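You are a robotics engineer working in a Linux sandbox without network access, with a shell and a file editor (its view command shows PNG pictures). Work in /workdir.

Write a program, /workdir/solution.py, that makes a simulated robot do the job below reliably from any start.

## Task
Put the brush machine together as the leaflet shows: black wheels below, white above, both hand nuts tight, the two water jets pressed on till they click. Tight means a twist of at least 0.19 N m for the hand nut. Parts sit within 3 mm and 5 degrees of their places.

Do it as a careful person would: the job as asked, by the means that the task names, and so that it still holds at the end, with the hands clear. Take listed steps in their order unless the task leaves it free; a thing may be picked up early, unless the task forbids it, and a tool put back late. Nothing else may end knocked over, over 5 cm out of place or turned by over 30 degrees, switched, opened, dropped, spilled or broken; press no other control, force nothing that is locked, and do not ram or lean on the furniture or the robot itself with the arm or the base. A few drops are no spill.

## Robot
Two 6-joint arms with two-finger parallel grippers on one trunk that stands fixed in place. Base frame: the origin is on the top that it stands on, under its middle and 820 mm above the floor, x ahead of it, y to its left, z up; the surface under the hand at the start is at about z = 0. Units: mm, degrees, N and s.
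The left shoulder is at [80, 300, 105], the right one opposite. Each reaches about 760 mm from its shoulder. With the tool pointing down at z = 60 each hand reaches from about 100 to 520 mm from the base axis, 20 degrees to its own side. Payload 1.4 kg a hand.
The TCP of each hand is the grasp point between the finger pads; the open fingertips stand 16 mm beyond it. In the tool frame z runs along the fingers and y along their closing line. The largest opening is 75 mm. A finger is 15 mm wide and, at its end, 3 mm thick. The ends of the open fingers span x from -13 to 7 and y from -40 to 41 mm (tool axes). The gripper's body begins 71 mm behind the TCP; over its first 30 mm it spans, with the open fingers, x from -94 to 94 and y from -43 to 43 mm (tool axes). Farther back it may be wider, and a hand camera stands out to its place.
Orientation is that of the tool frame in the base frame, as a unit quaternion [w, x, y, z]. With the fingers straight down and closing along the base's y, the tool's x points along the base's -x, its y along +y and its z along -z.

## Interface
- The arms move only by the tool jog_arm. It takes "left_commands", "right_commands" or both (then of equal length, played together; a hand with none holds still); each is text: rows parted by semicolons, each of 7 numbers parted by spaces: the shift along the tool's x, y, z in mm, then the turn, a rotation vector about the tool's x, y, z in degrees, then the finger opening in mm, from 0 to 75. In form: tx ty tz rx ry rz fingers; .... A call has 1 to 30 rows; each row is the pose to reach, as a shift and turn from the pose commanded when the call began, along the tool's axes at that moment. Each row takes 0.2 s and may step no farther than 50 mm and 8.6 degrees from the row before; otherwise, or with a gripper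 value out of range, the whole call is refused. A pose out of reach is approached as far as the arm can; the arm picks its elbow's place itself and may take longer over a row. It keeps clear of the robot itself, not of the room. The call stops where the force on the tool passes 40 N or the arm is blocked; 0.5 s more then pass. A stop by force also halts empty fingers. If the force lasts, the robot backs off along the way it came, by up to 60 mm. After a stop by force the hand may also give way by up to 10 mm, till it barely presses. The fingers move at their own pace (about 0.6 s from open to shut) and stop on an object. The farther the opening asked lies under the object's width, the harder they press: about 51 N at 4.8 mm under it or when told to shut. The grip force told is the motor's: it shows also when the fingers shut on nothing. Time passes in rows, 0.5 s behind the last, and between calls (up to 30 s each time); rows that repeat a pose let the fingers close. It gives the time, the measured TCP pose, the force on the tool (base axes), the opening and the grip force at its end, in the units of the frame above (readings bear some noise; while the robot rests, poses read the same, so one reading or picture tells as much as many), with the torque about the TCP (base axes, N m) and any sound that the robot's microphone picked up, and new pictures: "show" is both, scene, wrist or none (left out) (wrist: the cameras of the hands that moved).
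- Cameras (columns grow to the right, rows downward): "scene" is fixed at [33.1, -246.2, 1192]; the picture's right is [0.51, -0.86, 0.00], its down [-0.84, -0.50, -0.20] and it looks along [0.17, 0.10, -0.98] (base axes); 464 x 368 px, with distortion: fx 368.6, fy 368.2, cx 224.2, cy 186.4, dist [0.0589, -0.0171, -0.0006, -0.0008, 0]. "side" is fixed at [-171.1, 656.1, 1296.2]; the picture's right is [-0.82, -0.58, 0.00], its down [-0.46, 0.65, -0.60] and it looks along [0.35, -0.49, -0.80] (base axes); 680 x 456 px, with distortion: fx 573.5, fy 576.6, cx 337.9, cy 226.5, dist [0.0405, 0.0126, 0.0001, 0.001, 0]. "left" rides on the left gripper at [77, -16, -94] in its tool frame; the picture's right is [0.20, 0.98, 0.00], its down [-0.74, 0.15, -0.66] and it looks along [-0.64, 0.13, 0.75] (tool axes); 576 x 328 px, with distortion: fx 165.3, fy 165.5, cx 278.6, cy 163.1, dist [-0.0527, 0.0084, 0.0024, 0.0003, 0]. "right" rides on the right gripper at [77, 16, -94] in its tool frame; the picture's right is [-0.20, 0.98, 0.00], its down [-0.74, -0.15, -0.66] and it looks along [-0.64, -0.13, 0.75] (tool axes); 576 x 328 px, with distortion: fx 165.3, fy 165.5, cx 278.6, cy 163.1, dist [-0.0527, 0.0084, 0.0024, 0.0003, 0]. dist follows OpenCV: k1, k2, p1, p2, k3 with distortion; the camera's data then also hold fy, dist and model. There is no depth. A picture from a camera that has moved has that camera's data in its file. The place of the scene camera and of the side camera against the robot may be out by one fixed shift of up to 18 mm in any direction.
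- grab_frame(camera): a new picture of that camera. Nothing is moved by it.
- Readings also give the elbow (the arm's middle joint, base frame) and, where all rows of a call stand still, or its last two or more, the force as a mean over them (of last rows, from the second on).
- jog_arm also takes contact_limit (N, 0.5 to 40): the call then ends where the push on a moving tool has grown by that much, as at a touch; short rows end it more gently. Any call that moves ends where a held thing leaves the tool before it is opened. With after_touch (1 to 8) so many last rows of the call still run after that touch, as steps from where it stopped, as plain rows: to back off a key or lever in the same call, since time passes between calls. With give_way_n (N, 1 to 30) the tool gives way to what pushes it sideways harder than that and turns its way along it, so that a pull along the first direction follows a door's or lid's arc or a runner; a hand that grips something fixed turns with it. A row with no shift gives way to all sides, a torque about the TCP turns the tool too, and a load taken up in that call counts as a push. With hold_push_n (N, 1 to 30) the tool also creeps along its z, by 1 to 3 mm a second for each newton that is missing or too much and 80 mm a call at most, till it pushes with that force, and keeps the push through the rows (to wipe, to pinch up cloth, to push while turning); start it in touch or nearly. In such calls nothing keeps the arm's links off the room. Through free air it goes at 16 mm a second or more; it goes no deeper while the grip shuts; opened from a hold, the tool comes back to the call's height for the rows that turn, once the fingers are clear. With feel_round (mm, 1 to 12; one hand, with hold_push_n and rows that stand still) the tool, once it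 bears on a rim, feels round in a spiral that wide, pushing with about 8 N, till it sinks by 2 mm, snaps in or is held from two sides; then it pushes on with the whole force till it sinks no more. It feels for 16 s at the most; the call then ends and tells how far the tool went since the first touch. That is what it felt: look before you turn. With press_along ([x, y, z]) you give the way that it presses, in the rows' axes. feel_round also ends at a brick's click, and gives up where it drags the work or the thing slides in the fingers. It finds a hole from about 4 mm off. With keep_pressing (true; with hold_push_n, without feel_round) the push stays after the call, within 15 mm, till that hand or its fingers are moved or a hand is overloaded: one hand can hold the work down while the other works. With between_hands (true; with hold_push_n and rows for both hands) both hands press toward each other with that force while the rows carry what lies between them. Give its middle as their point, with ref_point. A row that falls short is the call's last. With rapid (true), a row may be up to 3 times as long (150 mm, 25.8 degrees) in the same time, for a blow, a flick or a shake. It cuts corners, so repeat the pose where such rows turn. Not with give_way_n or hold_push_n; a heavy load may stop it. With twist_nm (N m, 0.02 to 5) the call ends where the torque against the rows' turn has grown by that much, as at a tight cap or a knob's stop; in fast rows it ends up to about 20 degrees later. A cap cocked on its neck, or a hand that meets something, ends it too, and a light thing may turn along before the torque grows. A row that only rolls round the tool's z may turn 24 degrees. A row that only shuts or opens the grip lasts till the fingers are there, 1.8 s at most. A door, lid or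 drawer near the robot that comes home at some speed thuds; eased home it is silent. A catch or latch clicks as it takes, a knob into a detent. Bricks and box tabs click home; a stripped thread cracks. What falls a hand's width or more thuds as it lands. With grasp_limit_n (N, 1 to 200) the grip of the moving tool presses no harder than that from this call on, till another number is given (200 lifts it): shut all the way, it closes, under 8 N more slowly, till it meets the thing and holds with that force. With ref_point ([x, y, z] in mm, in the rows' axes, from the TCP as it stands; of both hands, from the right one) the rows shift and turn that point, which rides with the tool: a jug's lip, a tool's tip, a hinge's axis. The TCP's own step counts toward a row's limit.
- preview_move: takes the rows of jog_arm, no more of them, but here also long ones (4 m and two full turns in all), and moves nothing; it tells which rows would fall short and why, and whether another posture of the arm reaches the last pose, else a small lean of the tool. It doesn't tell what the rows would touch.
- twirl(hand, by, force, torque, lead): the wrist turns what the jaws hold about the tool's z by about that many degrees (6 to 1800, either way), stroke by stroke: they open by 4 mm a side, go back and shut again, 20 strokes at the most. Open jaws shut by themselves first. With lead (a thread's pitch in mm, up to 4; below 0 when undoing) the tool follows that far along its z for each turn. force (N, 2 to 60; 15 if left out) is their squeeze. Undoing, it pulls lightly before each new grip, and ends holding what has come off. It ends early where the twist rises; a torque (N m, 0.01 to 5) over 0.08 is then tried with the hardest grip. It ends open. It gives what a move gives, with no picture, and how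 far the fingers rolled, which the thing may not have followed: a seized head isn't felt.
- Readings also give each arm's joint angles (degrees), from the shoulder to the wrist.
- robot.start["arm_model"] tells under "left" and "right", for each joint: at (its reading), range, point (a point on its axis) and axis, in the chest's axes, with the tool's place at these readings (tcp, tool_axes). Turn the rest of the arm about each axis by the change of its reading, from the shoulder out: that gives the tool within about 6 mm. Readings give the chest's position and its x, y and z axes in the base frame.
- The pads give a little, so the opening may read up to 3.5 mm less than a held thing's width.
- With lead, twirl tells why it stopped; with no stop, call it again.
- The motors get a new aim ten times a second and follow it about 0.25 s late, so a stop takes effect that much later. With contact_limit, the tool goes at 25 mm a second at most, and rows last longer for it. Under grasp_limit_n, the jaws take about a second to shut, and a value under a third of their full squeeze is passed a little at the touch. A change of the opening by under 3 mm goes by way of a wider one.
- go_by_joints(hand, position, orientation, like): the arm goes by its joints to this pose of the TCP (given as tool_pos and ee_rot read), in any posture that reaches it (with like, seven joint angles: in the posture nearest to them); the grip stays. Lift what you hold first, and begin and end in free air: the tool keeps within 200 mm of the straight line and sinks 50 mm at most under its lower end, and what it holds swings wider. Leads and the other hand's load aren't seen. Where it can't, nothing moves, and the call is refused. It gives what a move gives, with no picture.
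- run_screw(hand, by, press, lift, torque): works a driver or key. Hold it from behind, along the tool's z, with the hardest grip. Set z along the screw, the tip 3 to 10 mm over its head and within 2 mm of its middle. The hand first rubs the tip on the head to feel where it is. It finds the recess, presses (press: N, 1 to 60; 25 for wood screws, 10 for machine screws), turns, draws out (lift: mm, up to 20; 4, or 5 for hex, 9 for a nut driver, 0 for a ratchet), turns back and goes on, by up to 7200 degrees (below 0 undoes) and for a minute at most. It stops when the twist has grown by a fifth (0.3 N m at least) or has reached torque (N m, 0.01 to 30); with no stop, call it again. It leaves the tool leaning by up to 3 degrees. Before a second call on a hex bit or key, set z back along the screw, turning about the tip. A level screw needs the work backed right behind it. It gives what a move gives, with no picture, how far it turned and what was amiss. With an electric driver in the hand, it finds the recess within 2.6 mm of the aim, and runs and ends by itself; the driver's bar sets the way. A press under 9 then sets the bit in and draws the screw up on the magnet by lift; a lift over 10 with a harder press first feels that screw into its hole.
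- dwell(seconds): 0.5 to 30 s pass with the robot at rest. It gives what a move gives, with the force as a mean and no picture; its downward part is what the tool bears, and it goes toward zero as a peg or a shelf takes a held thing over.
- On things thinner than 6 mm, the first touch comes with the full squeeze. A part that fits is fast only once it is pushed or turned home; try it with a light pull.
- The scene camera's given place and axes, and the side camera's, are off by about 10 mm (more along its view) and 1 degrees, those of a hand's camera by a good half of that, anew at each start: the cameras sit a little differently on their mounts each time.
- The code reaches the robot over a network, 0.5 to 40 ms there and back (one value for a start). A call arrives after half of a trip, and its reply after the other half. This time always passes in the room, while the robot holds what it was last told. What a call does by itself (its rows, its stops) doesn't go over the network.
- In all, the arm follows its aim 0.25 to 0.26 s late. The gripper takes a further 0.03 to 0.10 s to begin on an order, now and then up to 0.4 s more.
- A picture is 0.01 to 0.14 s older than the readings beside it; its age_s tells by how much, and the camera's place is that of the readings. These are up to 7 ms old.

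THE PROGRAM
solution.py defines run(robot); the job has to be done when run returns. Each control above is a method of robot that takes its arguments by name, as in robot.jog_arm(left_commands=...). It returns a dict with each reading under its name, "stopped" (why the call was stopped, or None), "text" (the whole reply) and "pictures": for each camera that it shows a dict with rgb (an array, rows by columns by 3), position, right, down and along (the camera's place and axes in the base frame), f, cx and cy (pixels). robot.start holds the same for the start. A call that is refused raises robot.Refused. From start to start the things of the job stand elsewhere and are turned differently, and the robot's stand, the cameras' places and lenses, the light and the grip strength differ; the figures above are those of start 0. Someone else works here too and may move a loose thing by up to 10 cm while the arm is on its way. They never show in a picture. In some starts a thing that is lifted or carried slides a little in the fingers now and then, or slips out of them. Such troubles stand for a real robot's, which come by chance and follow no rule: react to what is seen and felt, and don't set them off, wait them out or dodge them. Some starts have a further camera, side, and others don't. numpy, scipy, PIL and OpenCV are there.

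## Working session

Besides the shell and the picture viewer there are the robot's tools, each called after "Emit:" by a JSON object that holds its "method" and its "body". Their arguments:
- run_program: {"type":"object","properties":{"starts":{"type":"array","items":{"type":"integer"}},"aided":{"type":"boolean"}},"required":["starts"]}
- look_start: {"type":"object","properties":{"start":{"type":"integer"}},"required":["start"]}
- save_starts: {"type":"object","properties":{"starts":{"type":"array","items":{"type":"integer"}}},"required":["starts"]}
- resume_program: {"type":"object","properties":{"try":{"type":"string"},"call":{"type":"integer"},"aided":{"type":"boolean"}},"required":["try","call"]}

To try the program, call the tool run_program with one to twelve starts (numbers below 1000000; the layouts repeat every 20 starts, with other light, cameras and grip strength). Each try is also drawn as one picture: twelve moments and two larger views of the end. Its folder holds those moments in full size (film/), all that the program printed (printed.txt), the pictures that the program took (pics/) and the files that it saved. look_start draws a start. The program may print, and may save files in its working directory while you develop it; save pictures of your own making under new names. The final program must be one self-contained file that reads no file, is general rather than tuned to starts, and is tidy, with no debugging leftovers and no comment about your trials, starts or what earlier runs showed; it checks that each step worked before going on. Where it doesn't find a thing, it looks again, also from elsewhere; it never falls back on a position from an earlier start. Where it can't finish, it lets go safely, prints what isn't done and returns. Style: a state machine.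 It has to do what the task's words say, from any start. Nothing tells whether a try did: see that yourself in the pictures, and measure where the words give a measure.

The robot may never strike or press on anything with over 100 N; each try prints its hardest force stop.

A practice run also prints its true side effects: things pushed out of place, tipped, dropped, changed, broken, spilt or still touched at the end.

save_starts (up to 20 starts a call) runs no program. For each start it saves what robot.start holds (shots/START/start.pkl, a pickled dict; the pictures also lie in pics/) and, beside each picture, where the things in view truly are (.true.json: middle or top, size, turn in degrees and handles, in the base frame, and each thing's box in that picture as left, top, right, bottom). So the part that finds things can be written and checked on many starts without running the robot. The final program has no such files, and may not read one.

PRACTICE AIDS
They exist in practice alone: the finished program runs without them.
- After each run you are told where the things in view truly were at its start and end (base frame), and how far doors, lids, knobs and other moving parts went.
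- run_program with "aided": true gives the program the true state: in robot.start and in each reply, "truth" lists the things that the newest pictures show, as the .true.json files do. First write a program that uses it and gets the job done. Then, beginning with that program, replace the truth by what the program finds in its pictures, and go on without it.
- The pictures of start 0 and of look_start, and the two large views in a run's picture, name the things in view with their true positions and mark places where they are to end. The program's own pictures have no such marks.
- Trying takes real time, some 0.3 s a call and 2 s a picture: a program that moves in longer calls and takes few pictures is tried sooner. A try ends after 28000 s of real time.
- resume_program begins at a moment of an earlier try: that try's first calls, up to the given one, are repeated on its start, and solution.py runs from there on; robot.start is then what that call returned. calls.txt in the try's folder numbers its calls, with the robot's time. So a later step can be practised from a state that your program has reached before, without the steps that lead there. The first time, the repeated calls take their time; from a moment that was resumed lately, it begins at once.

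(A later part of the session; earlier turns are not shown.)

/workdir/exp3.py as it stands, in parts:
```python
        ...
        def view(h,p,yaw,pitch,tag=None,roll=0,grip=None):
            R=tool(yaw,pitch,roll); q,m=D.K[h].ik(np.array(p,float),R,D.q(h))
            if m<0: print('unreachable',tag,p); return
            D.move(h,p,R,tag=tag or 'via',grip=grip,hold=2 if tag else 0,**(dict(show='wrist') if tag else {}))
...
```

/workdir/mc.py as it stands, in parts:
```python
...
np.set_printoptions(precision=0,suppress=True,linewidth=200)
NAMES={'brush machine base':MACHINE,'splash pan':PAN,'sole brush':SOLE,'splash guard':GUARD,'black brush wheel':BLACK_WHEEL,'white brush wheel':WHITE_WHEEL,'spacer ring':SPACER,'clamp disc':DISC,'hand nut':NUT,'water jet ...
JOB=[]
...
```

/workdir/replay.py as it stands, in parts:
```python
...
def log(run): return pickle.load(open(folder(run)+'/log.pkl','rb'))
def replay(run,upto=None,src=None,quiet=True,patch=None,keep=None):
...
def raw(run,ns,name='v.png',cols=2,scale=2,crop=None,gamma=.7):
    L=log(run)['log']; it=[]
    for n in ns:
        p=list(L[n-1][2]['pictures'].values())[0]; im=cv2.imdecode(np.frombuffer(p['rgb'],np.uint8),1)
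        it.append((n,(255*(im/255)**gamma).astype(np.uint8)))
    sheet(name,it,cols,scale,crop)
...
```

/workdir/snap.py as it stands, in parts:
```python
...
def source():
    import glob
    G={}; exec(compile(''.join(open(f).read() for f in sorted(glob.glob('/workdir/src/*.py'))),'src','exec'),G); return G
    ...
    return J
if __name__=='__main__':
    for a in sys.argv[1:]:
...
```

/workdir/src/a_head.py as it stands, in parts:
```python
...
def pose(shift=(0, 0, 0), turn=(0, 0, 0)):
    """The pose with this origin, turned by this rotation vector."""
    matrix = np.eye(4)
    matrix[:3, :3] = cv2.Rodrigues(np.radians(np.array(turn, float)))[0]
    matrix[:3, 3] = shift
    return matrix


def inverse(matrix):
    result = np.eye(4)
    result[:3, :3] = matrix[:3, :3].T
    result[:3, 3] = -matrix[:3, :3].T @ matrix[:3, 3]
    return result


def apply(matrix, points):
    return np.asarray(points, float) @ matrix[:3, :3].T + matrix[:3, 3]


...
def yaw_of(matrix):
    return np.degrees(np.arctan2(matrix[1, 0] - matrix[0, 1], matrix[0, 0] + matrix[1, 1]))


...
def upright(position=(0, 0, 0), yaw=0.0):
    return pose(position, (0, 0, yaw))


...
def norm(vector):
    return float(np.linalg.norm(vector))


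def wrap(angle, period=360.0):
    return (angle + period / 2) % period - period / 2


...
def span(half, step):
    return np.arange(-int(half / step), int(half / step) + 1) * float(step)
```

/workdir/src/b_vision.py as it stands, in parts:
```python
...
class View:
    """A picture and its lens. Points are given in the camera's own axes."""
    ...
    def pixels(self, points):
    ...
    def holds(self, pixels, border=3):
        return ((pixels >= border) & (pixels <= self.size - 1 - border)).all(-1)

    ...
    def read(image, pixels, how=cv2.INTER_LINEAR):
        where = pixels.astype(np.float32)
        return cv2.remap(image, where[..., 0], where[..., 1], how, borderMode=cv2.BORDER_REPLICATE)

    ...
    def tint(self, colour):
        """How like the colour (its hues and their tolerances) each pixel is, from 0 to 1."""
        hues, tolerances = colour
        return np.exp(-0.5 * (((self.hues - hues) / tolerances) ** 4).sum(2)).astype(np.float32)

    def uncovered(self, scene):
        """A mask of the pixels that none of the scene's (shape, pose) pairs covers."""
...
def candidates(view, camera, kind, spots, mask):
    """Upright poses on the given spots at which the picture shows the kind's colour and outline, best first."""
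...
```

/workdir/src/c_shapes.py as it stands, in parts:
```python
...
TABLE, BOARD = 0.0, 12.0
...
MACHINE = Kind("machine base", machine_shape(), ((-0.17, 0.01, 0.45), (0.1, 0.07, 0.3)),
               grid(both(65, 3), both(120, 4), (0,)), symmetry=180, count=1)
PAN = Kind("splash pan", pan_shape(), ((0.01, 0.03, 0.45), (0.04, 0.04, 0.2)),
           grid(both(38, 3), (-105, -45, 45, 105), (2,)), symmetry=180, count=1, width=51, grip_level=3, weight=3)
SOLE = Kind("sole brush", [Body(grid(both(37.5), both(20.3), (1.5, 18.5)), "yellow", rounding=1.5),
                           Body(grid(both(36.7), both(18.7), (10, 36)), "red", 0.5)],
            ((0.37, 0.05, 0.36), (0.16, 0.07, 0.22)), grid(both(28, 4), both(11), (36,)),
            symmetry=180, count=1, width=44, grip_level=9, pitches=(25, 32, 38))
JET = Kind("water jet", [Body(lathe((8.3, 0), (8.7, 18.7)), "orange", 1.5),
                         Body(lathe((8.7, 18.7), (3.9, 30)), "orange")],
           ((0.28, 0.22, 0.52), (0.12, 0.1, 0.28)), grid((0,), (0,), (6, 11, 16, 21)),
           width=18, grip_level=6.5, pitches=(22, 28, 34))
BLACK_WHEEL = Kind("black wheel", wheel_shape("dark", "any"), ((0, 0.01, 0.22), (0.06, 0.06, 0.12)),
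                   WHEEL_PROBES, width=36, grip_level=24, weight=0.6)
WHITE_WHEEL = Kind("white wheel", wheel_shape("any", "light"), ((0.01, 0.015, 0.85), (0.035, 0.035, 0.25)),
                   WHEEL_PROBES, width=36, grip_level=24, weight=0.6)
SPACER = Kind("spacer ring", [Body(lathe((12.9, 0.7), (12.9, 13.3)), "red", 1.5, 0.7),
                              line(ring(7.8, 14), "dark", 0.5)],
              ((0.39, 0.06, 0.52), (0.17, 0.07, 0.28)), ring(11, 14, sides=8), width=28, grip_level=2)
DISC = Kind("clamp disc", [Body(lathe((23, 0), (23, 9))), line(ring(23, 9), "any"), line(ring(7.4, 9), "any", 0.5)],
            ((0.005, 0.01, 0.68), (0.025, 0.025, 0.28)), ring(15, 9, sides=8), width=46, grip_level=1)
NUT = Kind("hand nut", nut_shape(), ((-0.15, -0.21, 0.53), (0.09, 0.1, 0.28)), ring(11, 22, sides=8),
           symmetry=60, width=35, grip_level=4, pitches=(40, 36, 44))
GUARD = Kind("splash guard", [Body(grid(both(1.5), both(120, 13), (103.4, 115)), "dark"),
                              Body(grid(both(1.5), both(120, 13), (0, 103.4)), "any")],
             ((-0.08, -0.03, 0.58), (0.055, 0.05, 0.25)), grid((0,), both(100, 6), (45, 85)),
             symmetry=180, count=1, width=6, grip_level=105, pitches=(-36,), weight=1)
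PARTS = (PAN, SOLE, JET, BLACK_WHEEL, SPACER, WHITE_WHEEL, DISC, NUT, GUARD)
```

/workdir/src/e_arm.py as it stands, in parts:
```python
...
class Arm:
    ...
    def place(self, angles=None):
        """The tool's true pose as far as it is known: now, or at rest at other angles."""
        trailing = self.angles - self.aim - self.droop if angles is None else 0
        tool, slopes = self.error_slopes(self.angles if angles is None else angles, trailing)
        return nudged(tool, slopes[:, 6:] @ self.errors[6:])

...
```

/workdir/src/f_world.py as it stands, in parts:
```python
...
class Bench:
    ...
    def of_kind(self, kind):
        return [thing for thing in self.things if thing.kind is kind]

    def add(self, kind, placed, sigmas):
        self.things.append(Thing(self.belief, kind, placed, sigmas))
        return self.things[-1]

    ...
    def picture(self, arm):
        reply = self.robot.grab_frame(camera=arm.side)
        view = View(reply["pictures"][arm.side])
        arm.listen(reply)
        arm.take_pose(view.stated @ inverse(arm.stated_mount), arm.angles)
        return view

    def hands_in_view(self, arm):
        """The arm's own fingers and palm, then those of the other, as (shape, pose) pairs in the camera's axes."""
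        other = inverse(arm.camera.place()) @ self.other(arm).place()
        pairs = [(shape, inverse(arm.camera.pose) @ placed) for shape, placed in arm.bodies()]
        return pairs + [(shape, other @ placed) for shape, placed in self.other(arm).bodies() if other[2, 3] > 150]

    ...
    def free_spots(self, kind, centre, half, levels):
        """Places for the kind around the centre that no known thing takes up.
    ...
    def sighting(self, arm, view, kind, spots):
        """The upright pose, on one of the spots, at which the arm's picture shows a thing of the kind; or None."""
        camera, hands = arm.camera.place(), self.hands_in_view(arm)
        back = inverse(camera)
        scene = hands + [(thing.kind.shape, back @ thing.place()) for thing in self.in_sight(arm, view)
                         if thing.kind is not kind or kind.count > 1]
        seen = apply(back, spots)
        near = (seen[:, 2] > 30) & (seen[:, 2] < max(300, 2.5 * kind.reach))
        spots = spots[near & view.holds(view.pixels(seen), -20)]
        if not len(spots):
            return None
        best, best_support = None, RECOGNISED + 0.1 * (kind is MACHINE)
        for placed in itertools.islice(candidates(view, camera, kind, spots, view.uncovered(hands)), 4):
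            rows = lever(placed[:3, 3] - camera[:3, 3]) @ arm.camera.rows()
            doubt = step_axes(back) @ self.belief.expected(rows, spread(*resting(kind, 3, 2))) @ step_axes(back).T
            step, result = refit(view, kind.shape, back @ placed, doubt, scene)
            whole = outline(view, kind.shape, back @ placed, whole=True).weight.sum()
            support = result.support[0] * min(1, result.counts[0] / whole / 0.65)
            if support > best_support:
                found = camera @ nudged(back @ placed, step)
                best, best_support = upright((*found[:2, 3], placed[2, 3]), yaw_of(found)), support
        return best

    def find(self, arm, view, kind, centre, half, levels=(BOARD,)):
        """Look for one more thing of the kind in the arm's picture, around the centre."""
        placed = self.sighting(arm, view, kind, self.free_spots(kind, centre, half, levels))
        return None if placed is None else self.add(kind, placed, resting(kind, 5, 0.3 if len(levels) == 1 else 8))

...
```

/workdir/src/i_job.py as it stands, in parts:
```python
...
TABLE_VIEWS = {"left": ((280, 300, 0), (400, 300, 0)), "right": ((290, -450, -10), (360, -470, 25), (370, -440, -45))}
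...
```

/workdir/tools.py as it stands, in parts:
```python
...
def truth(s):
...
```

```bash
cd /workdir; sed -n 1,75p runs/014_start0/trace.txt | cut -c1-200
```

```text
0 0 > prepare
5 8   fingers 75.0 F[-1.8 -0.2 -2.1] w74.9
7 9   fingers 45 F[-2.8  0.2 -1.5] w45.3
9 10   fingers 20 F[-2.1 -0.1 -1.8] w20.0
11 12   fingers 75.0 F[-2.   0.6 -2.5] w74.8
12 12   calibrate_camera [-3.7  2.8  9.6 -0.2 -0.2 -0.4]
18 22   fingers 75.0 F[-4.9 -1.  -4. ] w75.2
20 24   fingers 45 F[-5.1 -2.2 -5.8] w45.3
22 25   fingers 20 F[-4.4 -0.8 -3.7] w19.9
24 26   fingers 75.0 F[-2.5 -0.2 -2.2] w75.0
25 26   calibrate_camera [-3.9 -4.6 -3.2  0.1  0.  -0.1]
26 28 > locate
28 33   look r  | 
28 33   look r macbas:0.91 | macbas[-3.3 -6.7 -0.5] y-2.7
30 39   look r macbas:0.91 | macbas[-3.3 -6.5 -0.5] y-2.1
32 42   look r macbas:0.88 | macbas[-2.2 -5.6 -0.5] y-1.4
34 44   look r macbas:0.93 | macbas[-3.4 -4.3 -0.5] y-0.3
36 50   look r macbas:0.88 | macbas[-4.1 -4.  -0.5] y-0.2
39 57   look l macbas:0.90 | macbas[-3.8 -5.1 -0.5] y-0.3
41 59   look l macbas:0.95 | macbas[-4.  -5.6 -0.5] y-0.4
41 59 > survey
43 64   look l macbas:0.85 | macbas[-2.8 -5.6 -0.5] y-0.6
43 64   find splash pan -
43 64   find sole brush -
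43 64   find water jet [279.5 215.5  12. ] [-3.5  0.5  0. ]
43 64   find water jet [278.5 270.5  12. ] [-3.5  0.5  0. ]
43 64   find black wheel [363.4 286.   12. ] [-2.6 -0.  -0.1]
43 64   find black wheel [364.1 407.1  12. ] [ 1.1  1.1 -0.1]
43 64   find spacer ring [278.7 335.1  12. ] [-2.3  0.1  0. ]
43 64   find spacer ring [277.8 404.4  12. ] [-2.2 -0.6  0. ]
43 64   find white wheel -
43 64   find clamp disc -
43 64   find hand nut -
43 64   find splash guard -
43 64   look l macbas:0.82 watjet:0.97 watjet:0.95 blawhe:0.99 blawhe:0.92 sparin:0.91 sparin:0.90 | macbas[-2.9 -5.9 -0.5] y-0.6
45 68   look l macbas:1.00 blawhe:0.97 blawhe:0.93 | macbas[-2.7 -5.3 -0.5] y-0.5
45 68   find splash pan -
45 68   find sole brush -
45 68   find white wheel -
45 68   find clamp disc -
45 68   find hand nut -
45 68   find splash guard -
45 68   look l macbas:1.00 blawhe:0.97 blawhe:0.92 | macbas[-2.7 -5.3 -0.4] y-0.5
48 75   look r macbas:0.94 | macbas[-2.  -5.1 -0.4] y-0.4
48 75   find splash pan -
48 75   find sole brush [ 421.1 -366.8   12. ] [-2.9 -5.8  0. ] y-0.4
48 75   find white wheel [ 424.5 -455.2   12. ] [-4.5 -6.2 -0.1]
48 75   find white wheel -
48 75   find clamp disc [ 326.3 -461.8   12. ] [-4.7 -5.8 -0.5]
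48 75   find clamp disc [ 323.  -383.4   12. ] [-8.  -7.4 -0.5]
48 75   find hand nut [ 263.5 -481.6   12. ] [-3.5 -5.6  0. ] y-1.7
48 75   find hand nut [ 263.2 -561.8   12. ] [-3.8 -5.8  0. ] y-1.0
48 75   find splash guard -
48 75   look r macbas:0.95 solbru:1.00 whiwhe:0.71 cladis:0.89 cladis:0.87 hannut:0.96 hannut:0.92 | macbas[-2.5 -5.1 -0.4] y-0.5
50 81   look r macbas:0.76 blawhe:0.93 solbru:0.94 whiwhe:0.73 cladis:0.69 cladis:0.82 | macbas[-2.6 -5.1 -0.4] y-0.4
50 81   find splash pan -
50 81   find white wheel [ 424.5 -560.1   12. ] [-4.5 -6.1 -0.1]
50 81   find splash guard -
50 81   look r macbas:0.77 blawhe:1.00 solbru:0.93 whiwhe:0.73 cladis:0.70 cladis:0.82 whiwhe:0.79 | macbas[-2.8 -5.1 -0.4] y-0.4
52 87   look r macbas:1.00 solbru:0.93 whiwhe:0.81 cladis:0.93 cladis:0.95 hannut:0.83 hannut:0.94 whiwhe:0.79 | macbas[-2.6 -5.1 -0.4] y-0.4
52 87   find splash pan -
52 87   find splash guard [ 515.2 -471.6   12. ] [-3.8 -5.6 -0.5] y-0.2
52 87   look r macbas:1.00 solbru:0.95 whiwhe:0.82 cladis:0.93 cladis:0.95 hannut:0.87 hannut:0.94 whiwhe:0.79 splgua:0.95 | macbas[-2.6 -5.1 -0.4] y-0.4
52 87 > choose
52 87 > search
55 97   look r macbas:0.39 watjet:0.77 watjet:0.74 blawhe:0.69 blawhe:0.55 sparin:0.63 sparin:0.74 | macbas[-2.7 -4.9 -0.4] y-0.3
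55 97   find splash pan -
57 104   look r macbas:0.96 watjet:1.00 watjet:0.92 blawhe:0.98 blawhe:0.91 sparin:0.89 whiwhe:0.88 splgua:0.92 | macbas[-3.1 -4.4 -0.4] y-0.3
57 104   find splash pan -
59 111   look r macbas:0.35 watjet:0.77 watjet:0.74 blawhe:0.71 blawhe:0.43 sparin:0.58 sparin:0.74 | macbas[-3.1 -4.4 -0.4] y-0.3
59 111   find splash pan -
61 117   look r macbas:0.94 | macbas[-3.1 -4.4 -0.4] y-0.3
61 117   find splash pan -
63 121   look r macbas:0.81 watjet:0.85 watjet:0.73 blawhe:0.94 blawhe:0.90 sparin:0.80 sparin:0.90 | macbas[-3.1 -4.4 -0.4] y-0.3
63 121   find splash pan -
```

```bash
cd /workdir; export OMP_NUM_THREADS=1; cat > pan0.py <<'E'
from replay import *
def patch(G):
    old=G['Bench'].sighting
    def s(b,arm,view,kind,spots):
        if kind is G['PAN'] and arm.side=='left':
            camera,hands=arm.camera.place(),b.hands_in_view(arm); back=G['inverse'](camera)
            P=G['upright']((475,343,12),1); px=view.pixels(G['apply'](back@P,kind.probes))
            print(G['REC'].log.__len__(),camera[:3,3].round(),'hues',view.read(view.hues,px[None])[0].mean(0).round(3),view.read(view.hues,px[None])[0].std(0).round(3),'tint',view.read(view.tint(kind.colour),px[None]).round(1),file=sys.stderr)
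            print('   seen z',G['apply'](back,P[:3,3]).round(),len(spots),[c[:2,3].round() for c in G['itertools'].islice(G['candidates'](view,camera,kind,spots,view.uncovered(hands)),4)] if len(spots) else '',file=sys.stderr)
        return old(b,arm,view,kind,spots)
    G['Bench'].sighting=s
G=replay('014_start0',100,patch=patch)
ns=[n for n,l in G['looks'].items() if l['camera'][1,3]>200][:6]
raw('014_start0',ns,cols=3,scale=1,gamma=1)
E
timeout 500 python3 pan0.py; grep -h -m1 -A0 "find splash pan \[" runs/01[1-4]*/trace.txt | cut -c1-70
```

```text
45 70   find splash pan [473.4 342.2  12. ] [-4.6 -0.8 -0.5] y-0.5
--
45 69   find splash pan [444.6 335.   12. ] [-4.4 -1.  -0.5] y-0.1
--
43 64   find splash pan [426.2 325.2  12. ] [-3.8 -3.8 -0.5] y0.6
--
45 71   find splash pan [441.  335.4  12. ] [-2.   0.4 -0.5] y-0.8
--
45 70   find splash pan [459.2 325.1  12. ] [-3.8  0.1 -0.5] y0.3
--
45 70   find splash pan [478.2 327.1  12. ] [-1.8  0.1 -0.5] y-0.7
--
43 64   find splash pan [434.9 333.7  12. ] [-4.1 -3.3 -0.5] y0.7
--
86 195   find splash pan [470.3 341.8  12. ] [-2.7  2.8 -0.5] y-0.8
--
45 70   find splash pan [436.6 340.9  12. ] [-3.4  1.9 -0.5] y-0.0
--
45 70   find splash pan [468.7 349.9  12. ] [-1.3  3.9 -0.5] y1.0
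--
57 106   find splash pan [445.4 335.1  12. ] [-3.6 -0.9 -0.5] y-0.4
--
45 69   find splash pan [474.8 342.1  12. ] [-3.2 -0.9 -0.5] y-0.2
--
43 63   find splash pan [427.9 327.8  12. ] [-2.1 -1.2 -0.5] y-0.5
--
43 64   find splash pan [443.  336.4  12. ] [ 0.   1.4 -0.5] y-1.1
--
51 97   find splash pan [457.1 327.   12. ] [-5.9  2.  -0.5] y0.4
--
45 70   find splash pan [477.6 329.6  12. ] [-2.4  2.6 -0.5] y-0.5
--
45 71   find splash pan [434.9 336.8  12. ] [-4.1 -0.2 -0.5] y0.2
--
45 69   find splash pan [471.5 341.4  12. ] [-1.5  2.4 -0.5] y-0.4
--
45 70   find splash pan [439.3 342.4  12. ] [-0.7  3.4 -0.5] y-0.2
--
45 69   find splash pan [468.7 351.1  12. ] [-1.3  5.1 -0.5] y1.0
--
59 113   find splash pan [446.5 334.2  12. ] [-2.5 -1.8 -0.5] y-0.2
--
45 70   find splash pan [438.  342.1  12. ] [-2.   3.1 -0.5] y-0.1
--
45 70   find splash pan [467.7 328.7  12. ] [-2.3  3.7 -0.5] y-0.2
--
49 92   find splash pan [424.8 327.5  12. ] [-3.2  1.5 -0.5] y-0.4
--
45 70   find splash pan [453.2 332.5  12. ] [-2.8  2.5 -0.5] y-0.6
--
43 63   find splash pan [424.9 328.3  12. ] [-5.1 -0.7 -0.5] y-0.343 [188. 279. 231.] hues [0.  0.  0.5] [0.  0.  0.2] tint [[0.9 0.9 0.9 0.8 0.6 0.1 0.1 0.5 0.4 0.5 0.4 0.7]]
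   seen z [ 15.   9. 366.] 3965 [array([456., 125.]), array([456.,  69.]), array([477., 426.]), array([491., 300.])]
45 [309. 276. 233.] hues [0.  0.  0.6] [0.  0.  0.1] tint [[1.  1.  1.  0.8 0.7 0.4 0.3 1.  0.7 0.5 0.5 1. ]]
   seen z [ 43. -73. 272.] 1951 [array([471.,  69.]), array([471., 125.]), array([478., 426.]), array([478., 286.])]
68 [211. 177. 222.] hues [0.  0.  0.6] [0.  0.  0.1] tint [[0.5 0.8 0.9 1.  0.1 0.1 0.9 1.  0.3 0.2 0.9 1. ]]
   seen z [258. -46. 268.] 4218 [array([459.,  71.]), array([473.,  57.]), array([459.,  50.]), array([487.,  50.])]
74 [127. 202. 221.] hues [0.  0.  0.6] [0.  0.  0.1] tint [[0.8 0.9 0.6 0.8 0.1 0.  0.3 1.  0.5 0.2 0.4 1. ]]
   seen z [317. -25. 289.] 4204 [array([429.,  57.]), array([436.,  71.]), array([415., 141.]), array([408.,  71.])]
80 [305. 160. 222.] hues [0.  0.  0.6] [0.  0.  0.1] tint [[1.  0.9 0.9 0.8 0.2 0.1 0.9 0.9 0.5 0.2 1.  1. ]]
   seen z [229. -86. 217.] 2654 [array([482., 288.]), array([482.,  71.]), array([489., 274.]), array([468.,  64.])]
86 [201. 250. 220.] hues [0.  0.  0.6] [0.  0.  0.1] tint [[0.7 0.9 1.  1.  0.2 0.1 0.2 1.  0.7 0.3 0.8 1. ]]
   seen z [104.   1. 340.] 4122 [array([459., 436.]), array([501., 436.]), array([445., 422.]), array([487., 429.])]
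92 [100. 266. 280.] hues [0.  0.  0.6] [0.  0.  0.1] tint [[0.9 0.9 0.9 1.  0.3 0.1 0.9 1.  0.6 0.4 0.7 1. ]]
   seen z [133.   8. 448.] 4008 [array([436., 429.]), array([373., 212.]), array([415., 219.]), array([436.,  65.])]
98 [303. 240. 220.] hues [0.  0.  0.6] [0.  0.  0.1] tint [[1.  1.  1.  0.9 0.4 0.2 0.5 1.  0.7 0.5 0.6 1. ]]
   seen z [106. -60. 262.] 2558 [array([475., 429.]), array([489., 422.]), array([482., 394.]), array([468.,  72.])]
```

View /workdir/tmp/v.png

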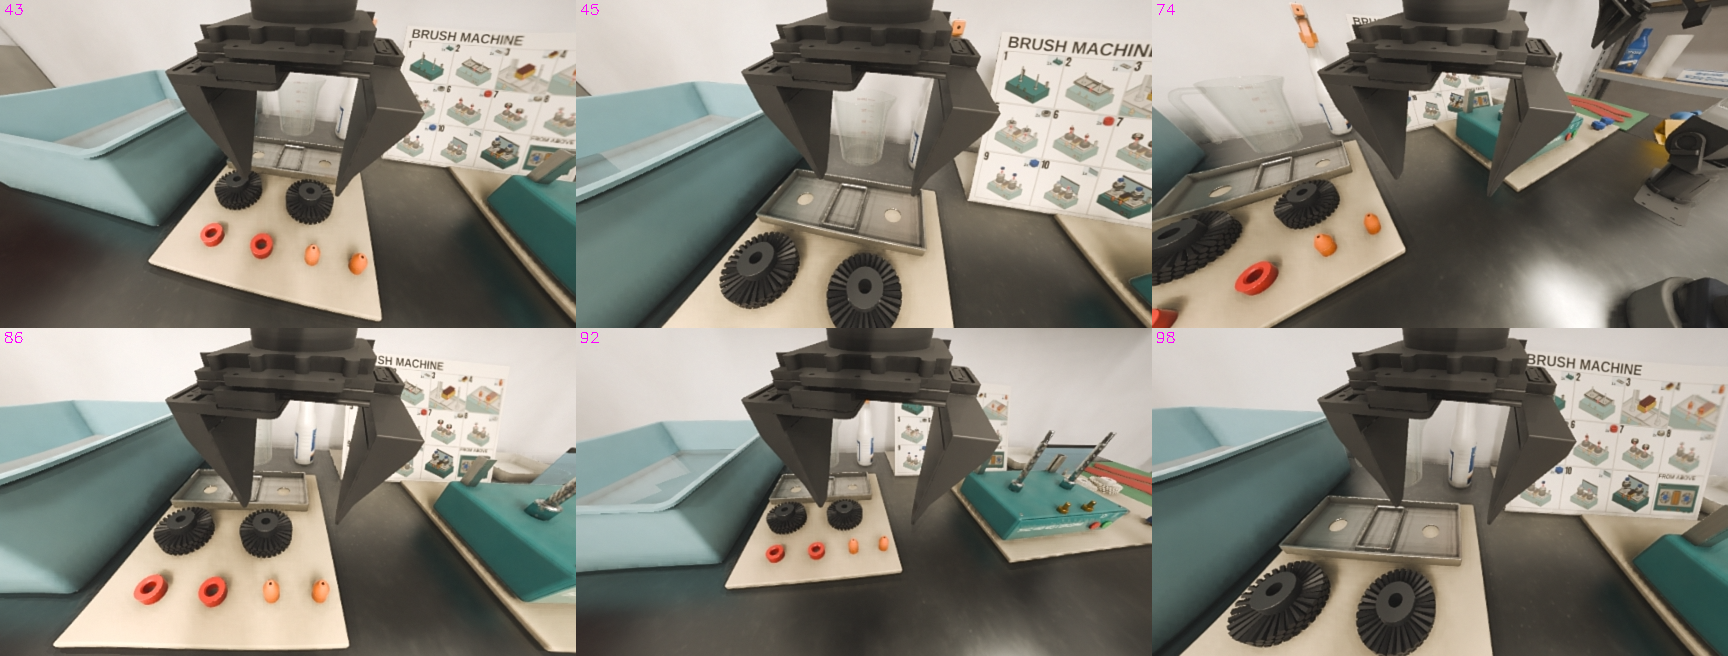

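```bash
cd /workdir; export OMP_NUM_THREADS=1; cat > pan1.py <<'E'
"""dump the inputs of candidates() for the survey views of all logged runs"""
from replay import *
import pickle
def dump(run):
    out=[]; seen=set()
    def patch(G):
        old=G['Bench'].sighting
        def s(b,arm,view,kind,spots):
            n=len(G['REC'].log)
            if kind is not G['MACHINE'] and n not in seen:
                seen.add(n); i=max(i for i,e in enumerate(G['REC'].log) if e[0]=='grab_frame')
                who=lambda p: None if p is None else getattr(p,'side','machine')
                idx=np.r_[tuple(np.arange(x.slot.start,x.slot.stop) for x in (b.left,b.left.camera,b.right,b.right.camera,b.machine))]
                out.append(dict(run=run,n=n,side=arm.side,picture=G['REC'].log[i][2]['pictures'][arm.side],
                   arms={a.side:dict(errors=a.errors.copy(),angles=a.angles,aim=a.aim,width=a.width,camera=a.camera.pose,droop=a.droop) for a in (b.left,b.right)},
                   machine=b.machine.pose,cov=b.belief.covariance[np.ix_(idx,idx)]))
            return old(b,arm,view,kind,spots)
        G['Bench'].sighting=s
        def stop(j): raise Done
        G['Job'].choose=stop
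    try: replay(run,130,patch=patch,keep=[])
    except Exception as x: print(run,'ERR',x)
    S=log(run)['start']; S['pictures']={c:{**p,'rgb':np.zeros((4,4,3),np.uint8)} for c,p in S['pictures'].items()}
    pickle.dump(dict(start=S,views=out),open('/workdir/tmp/survey_%s.pkl'%run,'wb')); print(run,[v['n'] for v in out],flush=True)
runs=[os.path.basename(os.path.dirname(f)) for f in sorted(glob.glob('runs/01[0124]*/log.pkl'))][::-1]
for r in runs[int(sys.argv[1])::2]: dump(r)
E
(timeout 560 python3 pan1.py 0 > tmp/p0.txt 2>&1 &); timeout 560 python3 pan1.py 1 > tmp/p1.txt 2>&1; sleep 10; cat tmp/p0.txt tmp/p1.txt
```

```text
014_start3 [43, 45, 48, 50]
014_start13 [49, 51, 54, 56, 58]
014_start0 [43, 45, 48, 50, 52]
012_start82 [57, 59, 62, 64, 66]
012_start74 [43, 45, 48, 50, 52]
012_start69 [43, 45, 48, 50, 52]
012_start65 [49, 51, 54, 56, 58]
012_start63 [43, 45, 48, 50, 52]
011_start62 [57, 59, 62, 64, 66]
011_start54 [43, 45, 48, 50, 52]
011_start49 [43, 45, 48, 50, 52]
011_start45 [43, 45, 48, 50, 52]
011_start43 [43, 45, 48, 50, 52]
011_start40 [43, 45, 48, 50, 52]
010_start34 [42, 44, 47, 49, 51]
010_start29 [42, 44, 47, 49, 51]
014_start15 [43, 45, 48, 50, 52]
014_start11 [43, 45, 48, 50, 52]
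012_start94 [43, 45, 48, 50, 52]
012_start81 [43, 45, 48, 50, 52]
012_start70 [43, 45, 48, 50, 52]
012_start68 [43, 45, 48, 50, 52]
012_start64 [43, 45, 48, 50, 52]
012_start60 [43, 45, 48, 50, 52]
011_start61 [43, 45, 48, 50, 52]
011_start50 [43, 45, 48, 50, 52]
011_start48 [43, 45, 48, 50, 52]
011_start44 [43, 45, 48, 50, 52]
011_start42 [43, 45, 48, 50, 52]
010_start41 [42, 44, 47, 49, 51]
010_start30 [42, 44, 47, 49, 51]
010_start28 [42, 44, 47, 49, 51]
010_start25 [42, 44, 47, 49, 51]
010_start23 [42, 44, 47, 49, 51]
010_start21 [42, 44, 47, 49, 51]
```

```bash
cd /workdir; pgrep -af pan1.py; ls tmp/survey_*.pkl | wc -l; cat > sb.py <<'E'
"""sb.py: the survey on logged pictures, with the current source. sb.py part parts [run filter]"""
import sys, glob, pickle, time, numpy as np, cv2
from snap import source
G=source(); globals().update({k:v for k,v in G.items() if not k.startswith('__')})
np.set_printoptions(precision=2,suppress=True,linewidth=200)
NAMES={'brush machine base':MACHINE,'splash pan':PAN,'sole brush':SOLE,'splash guard':GUARD,'black brush wheel':BLACK_WHEEL,'white brush wheel':WHITE_WHEEL,'spacer ring':SPACER,'clamp disc':DISC,'hand nut':NUT,'water jet':JET}
from tools import truth
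def load(run):
    D=pickle.load(open('/workdir/tmp/survey_%s.pkl'%run,'rb'))
    class R:
        start=D['start']
        class Refused(Exception): pass
    b=Bench(R); b.machine=b.add(MACHINE,pose(),[1]*6); T=truth(int(run.split('start')[1])%20)
    return D,b,T
def enter(b,v,T):
    for a in (b.left,b.right):
        s=v['arms'][a.side]; a.errors,a.angles,a.aim,a.width,a.camera.pose,a.droop=(s[k].copy() if hasattr(s[k],'copy') else s[k] for k in('errors','angles','aim','width','camera','droop'))
    b.machine.pose=v['machine']; n=len(v['cov']); b.belief.covariance[:n,:n]=v['cov']; b.belief.covariance[:n,n:]=0; b.belief.covariance[n:,:n]=0
    p=v['picture']; view=View({**p,'rgb':cv2.imdecode(np.frombuffer(p['rgb'],np.uint8),1)})
    m=[x for x in T if NAMES[x['name']] is MACHINE][0]; fix=b.machine.pose@inverse(upright((*m['centre'][:2],82),m['yaw']+90))
    return getattr(b,v['side']),view,[(NAMES[x['name']],fix@upright((*x['centre'][:2],12),x['yaw']+90)) for x in T]
def runs(): return [f.split('survey_')[1][:-4] for f in sorted(glob.glob('/workdir/tmp/survey_*.pkl'))]
def survey(run):
    D,b,T=load(run); t0=time.process_time(); out={}
    for number,(v,(x,y,_)) in enumerate(zip(D['views'],TABLE_VIEWS['left']+TABLE_VIEWS['right'])):
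        arm,view,true=enter(b,v,T)
        for kind in PARTS:
            while len(b.of_kind(kind))<kind.count:
                t=b.find(arm,view,kind,(x+50,y),260)
                if not t: break
                d=min(norm(p[:2,3]-t.pose[:2,3]) for k,p in true if k is kind)
                out.setdefault(kind,[]).append('%d%s'%(number,'' if d<16 else '(FALSE %s)'%t.pose[:2,3].round()))
    print(run,' '.join('%s:%s%s'%(k.name.split()[-1 if k in(PAN,GUARD,JET,DISC,NUT) else 0],','.join(out.get(k,[])),'MISS'*(len(out.get(k,[]))<k.count)) for k in PARTS),'%.0fs'%(time.process_time()-t0),flush=True)
if __name__=='__main__':
    for r in [r for r in runs() if len(sys.argv)<4 or any(f in r for f in sys.argv[3:])][int(sys.argv[1])::int(sys.argv[2])]: survey(r)
E
cat > pan2.py <<'E'
from sb import *
for run in runs():
    D,b,T=load(run); v=D['views'][1]; arm,view,true=enter(b,v,T); kind=PAN; P=[p for k,p in true if k is PAN][0]
    for k,p in true:
        if k in (BLACK_WHEEL,SPACER,JET): b.add(k,p,[1]*6)
    camera=arm.camera.place(); back=inverse(camera); mask=view.uncovered(b.hands_in_view(arm)); tint=view.tint(kind.colour)
    spots=b.free_spots(kind,(450,300),260,(BOARD,)); seen=apply(back,spots)
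    spots=spots[(seen[:,2]>30)&(seen[:,2]<max(300,2.5*kind.reach))&view.holds(view.pixels(seen),-20)]
    tinted=[]
    for yaw in span(90,np.clip(600/kind.reach,4,20)):
        probes=apply(upright(yaw=yaw),np.vstack([kind.probes,kind.surroundings])); pixels=view.pixels(apply(back,spots[:,None]+probes))
        shown=view.holds(pixels)*view.read(mask,pixels,cv2.INTER_NEAREST)
        inside,outside=np.split(view.read(tint,pixels)*shown,[len(kind.probes)],1)
        inside=inside.sum(1)/np.maximum(shown[:,:len(kind.probes)].sum(1),.7*len(kind.probes))
        tinted.append(np.c_[spots,np.full(len(spots),yaw),inside,inside-.5*outside.mean(1)][inside>.4])
    t=np.vstack(tinted); t=t[np.argsort(-t[:,5])]
    near=np.flatnonzero((np.linalg.norm(t[:,:2]-P[:2,3],axis=1)<8)&(abs(wrap(t[:,3]-yaw_of(P),180))<3.5))
    px=view.pixels(apply(back@P,kind.probes)); h=view.read(view.hues,px[None])[0]
    print(run,len(t),'rank',near[:1],t[near[:1],4:],'hues',np.percentile(h,[10,50,90],axis=0).T.ravel(),flush=True)
E
export OMP_NUM_THREADS=1; timeout 500 python3 pan2.py
```

```text
39
010_start20 37001 rank [139] [[0.9  0.74]] hues [-0.03  0.    0.02  0.02  0.02  0.03  0.37  0.47  0.57]
010_start21 36734 rank [49] [[0.9  0.74]] hues [-0.02 -0.    0.01  0.01  0.02  0.03  0.34  0.49  0.58]
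010_start22 31053 rank [7] [[0.95 0.78]] hues [-0.01  0.01  0.02  0.02  0.03  0.03  0.31  0.37  0.43]
010_start23 44560 rank [937] [[0.92 0.69]] hues [-0.    0.02  0.03  0.04  0.04  0.05  0.44  0.51  0.58]
010_start24 42464 rank [117] [[0.96 0.76]] hues [-0.02  0.01  0.02  0.02  0.03  0.04  0.38  0.41  0.51]
010_start25 36190 rank [7] [[0.98 0.78]] hues [-0.01  0.01  0.02  0.03  0.03  0.04  0.41  0.47  0.56]Traceback (most recent call last):
  File "/workdir/pan2.py", line 3, in <module>
    D,b,T=load(run); v=D['views'][1]; arm,view,true=enter(b,v,T); kind=PAN; P=[p for k,p in true if k is PAN][0]
                       ~~~~~~~~~~^^^
IndexError: list index out of range
```

```bash
cd /workdir; export OMP_NUM_THREADS=1; cat tmp/p0.txt | tail -5; python3 -c "
import glob,pickle,os
for f in sorted(glob.glob('tmp/survey_*.pkl')):
    try: n=len(pickle.load(open(f,'rb'))['views'])
    except Exception as x: n=0
    if n<4: print(f,n); os.remove(f)
"; timeout 500 python3 pan2.py | cut -c1-130
```

```text
010_start29 [42, 44, 47, 49, 51]
010_start27 []
010_start24 [42, 44, 47, 49, 51]
010_start22 [42, 44, 47, 49, 51]
010_start20 [42, 44, 47, 49, 51]
tmp/survey_010_start27.pkl 0
010_start20 37001 rank [139] [[0.9  0.74]] hues [-0.03  0.    0.02  0.02  0.02  0.03  0.37  0.47  0.57]
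010_start21 36734 rank [49] [[0.9  0.74]] hues [-0.02 -0.    0.01  0.01  0.02  0.03  0.34  0.49  0.58]
010_start22 31053 rank [7] [[0.95 0.78]] hues [-0.01  0.01  0.02  0.02  0.03  0.03  0.31  0.37  0.43]
010_start23 44560 rank [937] [[0.92 0.69]] hues [-0.    0.02  0.03  0.04  0.04  0.05  0.44  0.51  0.58]
010_start24 42464 rank [117] [[0.96 0.76]] hues [-0.02  0.01  0.02  0.02  0.03  0.04  0.38  0.41  0.51]
010_start25 36190 rank [7] [[0.98 0.78]] hues [-0.01  0.01  0.02  0.03  0.03  0.04  0.41  0.47  0.56]
010_start28 27768 rank [64] [[0.98 0.76]] hues [-0.    0.01  0.01  0.02  0.02  0.02  0.37  0.43  0.54]
010_start29 42007 rank [116] [[0.94 0.77]] hues [-0.02  0.01  0.02  0.01  0.02  0.02  0.32  0.45  0.48]
010_start30 34190 rank [144] [[0.93 0.75]] hues [-0.02  0.    0.01  0.02  0.02  0.03  0.4   0.48  0.58]
010_start34 36160 rank [11] [[0.94 0.82]] hues [-0.    0.01  0.02  0.02  0.03  0.03  0.32  0.36  0.39]
010_start41 31218 rank [15] [[0.94 0.76]] hues [-0.01  0.01  0.01  0.02  0.02  0.03  0.3   0.39  0.47]
011_start40 33126 rank [85] [[0.92 0.75]] hues [-0.03  0.    0.01  0.01  0.02  0.03  0.37  0.5   0.58]
011_start42 40645 rank [19] [[0.94 0.79]] hues [-0.02  0.    0.01  0.01  0.02  0.03  0.41  0.43  0.55]
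011_start43 44041 rank [40] [[0.98 0.82]] hues [-0.01  0.01  0.02  0.02  0.03  0.03  0.34  0.42  0.47]
011_start44 38598 rank [145] [[0.96 0.75]] hues [-0.01  0.    0.    0.02  0.02  0.02  0.34  0.38  0.46]
011_start45 36104 rank [13] [[0.97 0.82]] hues [-0.02 -0.    0.01  0.01  0.02  0.02  0.41  0.43  0.53]
011_start48 32208 rank [180] [[0.94 0.71]] hues [-0.01  0.01  0.01  0.02  0.02  0.03  0.42  0.5   0.6 ]
011_start49 43292 rank [54] [[0.96 0.79]] hues [-0.02  0.    0.01  0.02  0.02  0.03  0.34  0.43  0.48]
011_start50 27365 rank [126] [[0.92 0.73]] hues [-0.    0.01  0.02  0.01  0.02  0.02  0.3   0.34  0.43]
011_start54 43490 rank [8] [[0.96 0.8 ]] hues [-0.02  0.01  0.02  0.02  0.03  0.03  0.38  0.45  0.54]
011_start61 39163 rank [221] [[0.94 0.74]] hues [-0.    0.02  0.03  0.03  0.04  0.05  0.44  0.54  0.59]
011_start62 38653 rank [346] [[0.92 0.75]] hues [-0.03  0.    0.01  0.02  0.03  0.03  0.42  0.46  0.56]
012_start60 34678 rank [263] [[0.92 0.75]] hues [-0.02  0.01  0.02  0.01  0.02  0.03  0.39  0.51  0.61]
012_start63 39284 rank [24] [[0.91 0.8 ]] hues [-0.01  0.    0.    0.01  0.02  0.02  0.29  0.36  0.38]
012_start64 40810 rank [830] [[0.93 0.72]] hues [-0.02  0.    0.01  0.02  0.03  0.03  0.4   0.43  0.54]
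012_start65 36529 rank [0] [[0.99 0.83]] hues [-0.01  0.    0.01  0.02  0.02  0.03  0.4   0.42  0.53]
012_start68 32475 rank [65] [[0.97 0.75]] hues [-0.01  0.01  0.02  0.02  0.03  0.03  0.41  0.48  0.57]
012_start69 42677 rank [219] [[0.95 0.75]] hues [-0.01  0.01  0.02  0.02  0.03  0.04  0.41  0.45  0.57]
012_start70 35927 rank [23] [[0.96 0.77]] hues [-0.01  0.01  0.02  0.03  0.03  0.04  0.39  0.49  0.58]
012_start74 42173 rank [56] [[0.96 0.78]] hues [-0.01  0.01  0.02  0.02  0.03  0.03  0.37  0.42  0.49]
012_start81 37588 rank [736] [[0.89 0.69]] hues [-0.02  0.    0.02  0.02  0.02  0.03  0.43  0.56  0.61]
012_start82 40260 rank [65] [[0.95 0.78]] hues [-0.01  0.01  0.02  0.03  0.03  0.04  0.47  0.5   0.6 ]
012_start94 43441 rank [5] [[0.97 0.81]] hues [-0.    0.01  0.02  0.02  0.02  0.03  0.39  0.45  0.55]
014_start0 33836 rank [5792] [[0.77 0.57]] hues [-0.01  0.01  0.03  0.02  0.03  0.04  0.46  0.61  0.7 ]
014_start11 34687 rank [82] [[0.97 0.76]] hues [-0.01  0.01  0.02  0.02  0.03  0.03  0.47  0.49  0.58]
014_start13 43515 rank [20] [[0.93 0.81]] hues [-0.02 -0.01  0.    0.01  0.02  0.03  0.38  0.46  0.52]
014_start15 37824 rank [16] [[0.98 0.78]] hues [-0.    0.01  0.02  0.03  0.04  0.04  0.41  0.44  0.55]
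014_start3 45654 rank [43] [[0.99 0.81]] hues [-0.01  0.01  0.01  0.02  0.02  0.03  0.4   0.45  0.52]
```

```bash
cd /workdir; export OMP_NUM_THREADS=1; cat > pan3.py <<'E'
from sb import *
R={k:[] for k in (*PARTS,MACHINE)}
for run in runs():
    D,b,T=load(run)
    best={}
    for v in D['views']:
        arm,view,true=enter(b,v,T); back=inverse(arm.camera.place()); mask=view.uncovered(b.hands_in_view(arm))
        for i,(kind,P) in enumerate(true):
            if kind is MACHINE: P=b.machine.pose
            c=apply(back,P[:3,3]); px=view.pixels(apply(back@P,kind.probes))
            ok=(view.holds(px)*view.read(mask,px[None],cv2.INTER_NEAREST)[0])>0
            if 30<c[2]<max(300,2.5*kind.reach) and ok.mean()>.7:
                h=view.read(view.hues,px[None])[0][ok]; t=view.read(view.tint(kind.colour),px[None])[0][ok].mean()
                if t>best.get(i,(0,))[0]: best[i]=(t,kind,np.median(h,0))
    for t,kind,h in best.values(): R[kind].append((t,*h,run))
np.set_printoptions(precision=3)
for k,r in R.items():
    a=np.array([x[:4] for x in r]); print('%-13s'%k.name,len(a),'model',k.colour,'\n    best-view tint min/5%/med',np.percentile(a[:,0],[0,5,50]),min(r)[4],'hues min',a[:,1:].min(0),'med',np.median(a[:,1:],0),'max',a[:,1:].max(0))
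E
timeout 500 python3 pan3.py
```

```text
splash pan    38 model ((0.01, 0.03, 0.45), (0.04, 0.04, 0.2)) 
    best-view tint min/5%/med [0.744 0.879 0.941] 014_start0 hues min [-0.005  0.017  0.341] med [0.007 0.024 0.453] max [0.019 0.045 0.612]
sole brush    38 model ((0.37, 0.05, 0.36), (0.16, 0.07, 0.22)) 
    best-view tint min/5%/med [0.943 0.958 0.982] 010_start23 hues min [0.358 0.037 0.258] med [0.393 0.054 0.349] max [0.416 0.069 0.387]
water jet     75 model ((0.28, 0.22, 0.52), (0.12, 0.1, 0.28)) 
    best-view tint min/5%/med [0.    0.029 0.753] 012_start81 hues min [0.022 0.036 0.456] med [0.226 0.155 0.61 ] max [0.308 0.256 0.852]
black wheel   76 model ((0, 0.01, 0.22), (0.06, 0.06, 0.12)) 
    best-view tint min/5%/med [0.837 0.866 0.972] 010_start23 hues min [-0.009 -0.003  0.164] med [-0.     0.006  0.213] max [0.015 0.03  0.264]
spacer ring   76 model ((0.39, 0.06, 0.52), (0.17, 0.07, 0.28)) 
    best-view tint min/5%/med [0.329 0.388 0.506] 012_start81 hues min [0.098 0.045 0.402] med [0.265 0.059 0.498] max [0.443 0.074 0.601]
white wheel   76 model ((0.01, 0.015, 0.85), (0.035, 0.035, 0.25)) 
    best-view tint min/5%/med [0.758 0.828 0.927] 010_start25 hues min [0.003 0.011 0.737] med [0.01  0.026 0.849] max [0.02  0.038 0.988]
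clamp disc    76 model ((0.005, 0.01, 0.68), (0.025, 0.025, 0.28)) 
    best-view tint min/5%/med [0.31  0.72  0.973] 010_start23 hues min [-0.006  0.002  0.402] med [0.007 0.019 0.59 ] max [0.019 0.04  0.897]
hand nut      76 model ((-0.15, -0.21, 0.53), (0.09, 0.1, 0.28)) 
    best-view tint min/5%/med [0.917 0.955 0.999] 010_start34 hues min [-0.173 -0.231  0.471] med [-0.145 -0.202  0.578] max [-0.105 -0.153  0.652]
splash guard  35 model ((-0.08, -0.03, 0.58), (0.055, 0.05, 0.25)) 
    best-view tint min/5%/med [0.69  0.906 0.977] 010_start23 hues min [-0.081 -0.025  0.531] med [-0.071 -0.018  0.58 ] max [-0.045  0.009  0.662]
machine base  38 model ((-0.17, 0.01, 0.45), (0.1, 0.07, 0.3)) 
    best-view tint min/5%/med [0.71  0.716 0.737] 011_start43 hues min [-0.166  0.     0.449] med [-0.15   0.007  0.496] max [-0.124  0.028  0.573]
```

```bash
cd /workdir; export OMP_NUM_THREADS=1; (timeout 550 python3 sb.py 0 2 > tmp/s0.txt 2>&1 &); timeout 550 python3 sb.py 1 2 > tmp/s1.txt 2>&1; sleep 10; sort tmp/s0.txt tmp/s1.txt
```

```text
010_start20 pan:1 sole:2 jet:0,0 black:0,0 spacer:0,0 white:3,3 disc:2,2 nut:2,2 guard:4 7s
010_start21 pan:1 sole:2 jet:0,0 black:0,0 spacer:0,0 white:2,3 disc:2,2 nut:2,2 guard:4 7s
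010_start22 pan:1 sole:2 jet:0,0 black:0,0 spacer:0,0 white:3,3 disc:2,2 nut:2,2 guard:4 6s
010_start23 pan:1 sole:2 jet:0,0 black:0,0 spacer:0,0 white:3,3 disc:2MISS nut:2,2 guard:4 6s
010_start24 pan:1 sole:2 jet:0,0 black:0,0 spacer:0,0 white:2,3 disc:2,2 nut:2,2 guard:4 6s
010_start25 pan:1 sole:2 jet:0,0 black:0,0 spacer:0,0 white:2,3 disc:2,2 nut:2,2 guard:4 6s
010_start28 pan:1 sole:2 jet:0,0 black:0,0 spacer:0,0 white:3,3 disc:2,2 nut:2,2 guard:4 7s
010_start29 pan:1 sole:2 jet:0,0 black:0,0 spacer:0,0 white:2,3 disc:2,3 nut:2,2 guard:4 7s
010_start30 pan:1 sole:2 jet:0,0 black:0,0 spacer:0,0 white:3,3 disc:2,2 nut:2,2 guard:4 7s
010_start34 pan:1 sole:2 jet:0,0 black:0,0 spacer:0,0 white:2,3 disc:2,2 nut:2,2 guard:4 7s
010_start41 pan:1 sole:2 jet:0,0 black:0,0 spacer:0,0 white:2,3 disc:2,2 nut:2,2 guard:4 6s
011_start40 pan:1 sole:2 jet:0,0 black:0,0 spacer:0,0 white:3,3 disc:2,2 nut:2,2 guard:4 7s
011_start42 pan:1 sole:2 jet:0,0 black:0,0 spacer:0,0 white:3,3 disc:2,2 nut:2,2 guard:4 7s
011_start43 pan:0 sole:2 jet:0,0 black:0,0 spacer:0,0 white:2,3 disc:2,2 nut:2,2 guard:4 6s
011_start44 pan:1 sole:2 jet:0,0 black:0,0 spacer:0,0 white:3,3 disc:2,2 nut:2,2 guard:4 7s
011_start45 pan:1 sole:2 jet:0,0 black:0,0 spacer:0,0 white:3,3 disc:2,2 nut:2,2 guard:4 7s
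011_start48 pan:1 sole:2 jet:0,0 black:0,0 spacer:0,0 white:3,3 disc:2,2 nut:2,2 guard:4 7s
011_start49 pan:0 sole:2 jet:0,0 black:0,0 spacer:0,0 white:3,3 disc:2,2 nut:2,2 guard:4 6s
011_start50 pan:MISS sole:2 jet:0,0 black:0,0 spacer:0,0 white:2,3 disc:2,3 nut:2,2 guard:4 9s
011_start54 pan:1 sole:2 jet:0,0 black:0,0 spacer:0,0 white:3,3 disc:2,4 nut:2,2 guard:4 7s
011_start61 pan:1 sole:2 jet:0,0 black:0,0(FALSE [351. 410.]) spacer:0,0 white:3,3 disc:2,2 nut:2,2 guard:4 6s
011_start62 pan:0 sole:2 jet:0,0 black:0,0 spacer:0,0 white:3,3 disc:2,2 nut:2,2 guard:4 6s
012_start60 pan:1 sole:2 jet:0,0 black:0,0 spacer:0,0 white:3,3 disc:2,2 nut:2,2 guard:4 6s
012_start63 pan:0 sole:2 jet:0,0 black:0,0 spacer:0,0 white:2,3 disc:2,2 nut:2,2 guard:4 6s
012_start64 pan:0 sole:2 jet:0,0 black:0,0 spacer:0,0 white:3,3 disc:2,3 nut:2,2 guard:4 6s
012_start65 pan:1 sole:2 jet:0,0 black:0,0 spacer:0,0 white:2,3 disc:2,2 nut:2,2 guard:4 6s
012_start68 pan:1 sole:2 jet:0,0 black:0,0 spacer:0,0 white:2,3 disc:2,2 nut:2,2 guard:4 7s
012_start69 pan:1 sole:2 jet:0,0 black:0,0 spacer:0,0 white:2,3 disc:2,2 nut:2,2 guard:4 6s
012_start70 pan:1 sole:2 jet:0,0 black:0,0 spacer:0,0 white:3,3 disc:2,2 nut:2,2 guard:4 6s
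012_start74 pan:1 sole:2 jet:0,0 black:0,0 spacer:0,0 white:2,3 disc:2,2 nut:2,2 guard:4 7s
012_start81 pan:1 sole:2 jet:0,0 black:0,0(FALSE [354. 411.]) spacer:0,0 white:3,3 disc:2,2 nut:2,2 guard:4 7s
012_start82 pan:1 sole:2 jet:0,0 black:0,0 spacer:0,0 white:3,3 disc:2,2 nut:2,2 guard:4 6s
012_start94 pan:1 sole:2 jet:0,0 black:0,0 spacer:0,0 white:3,3 disc:2,2 nut:2,2 guard:4 7s
014_start0 pan:MISS sole:2 jet:0,0 black:0,0 spacer:0,0 white:2,3 disc:2,2 nut:2,2 guard:4 8s
014_start11 pan:1 sole:2 jet:0,0 black:0,0 spacer:0,0 white:2,3 disc:2,2 nut:2,2 guard:4 7s
014_start13 pan:0 sole:2 jet:0,0 black:0,0 spacer:0,0 white:3,3 disc:2,2 nut:2,2 guard:4 6s
014_start15 pan:1 sole:2 jet:0,0 black:0,0 spacer:0,0 white:2,3 disc:2,2 nut:2,2 guard:4 7s
014_start3 pan:0 sole:2 jet:0,0 black:0,0 spacer:0,0 white:2,3 disc:2,2 nut:2,2 guard:3 6s
```

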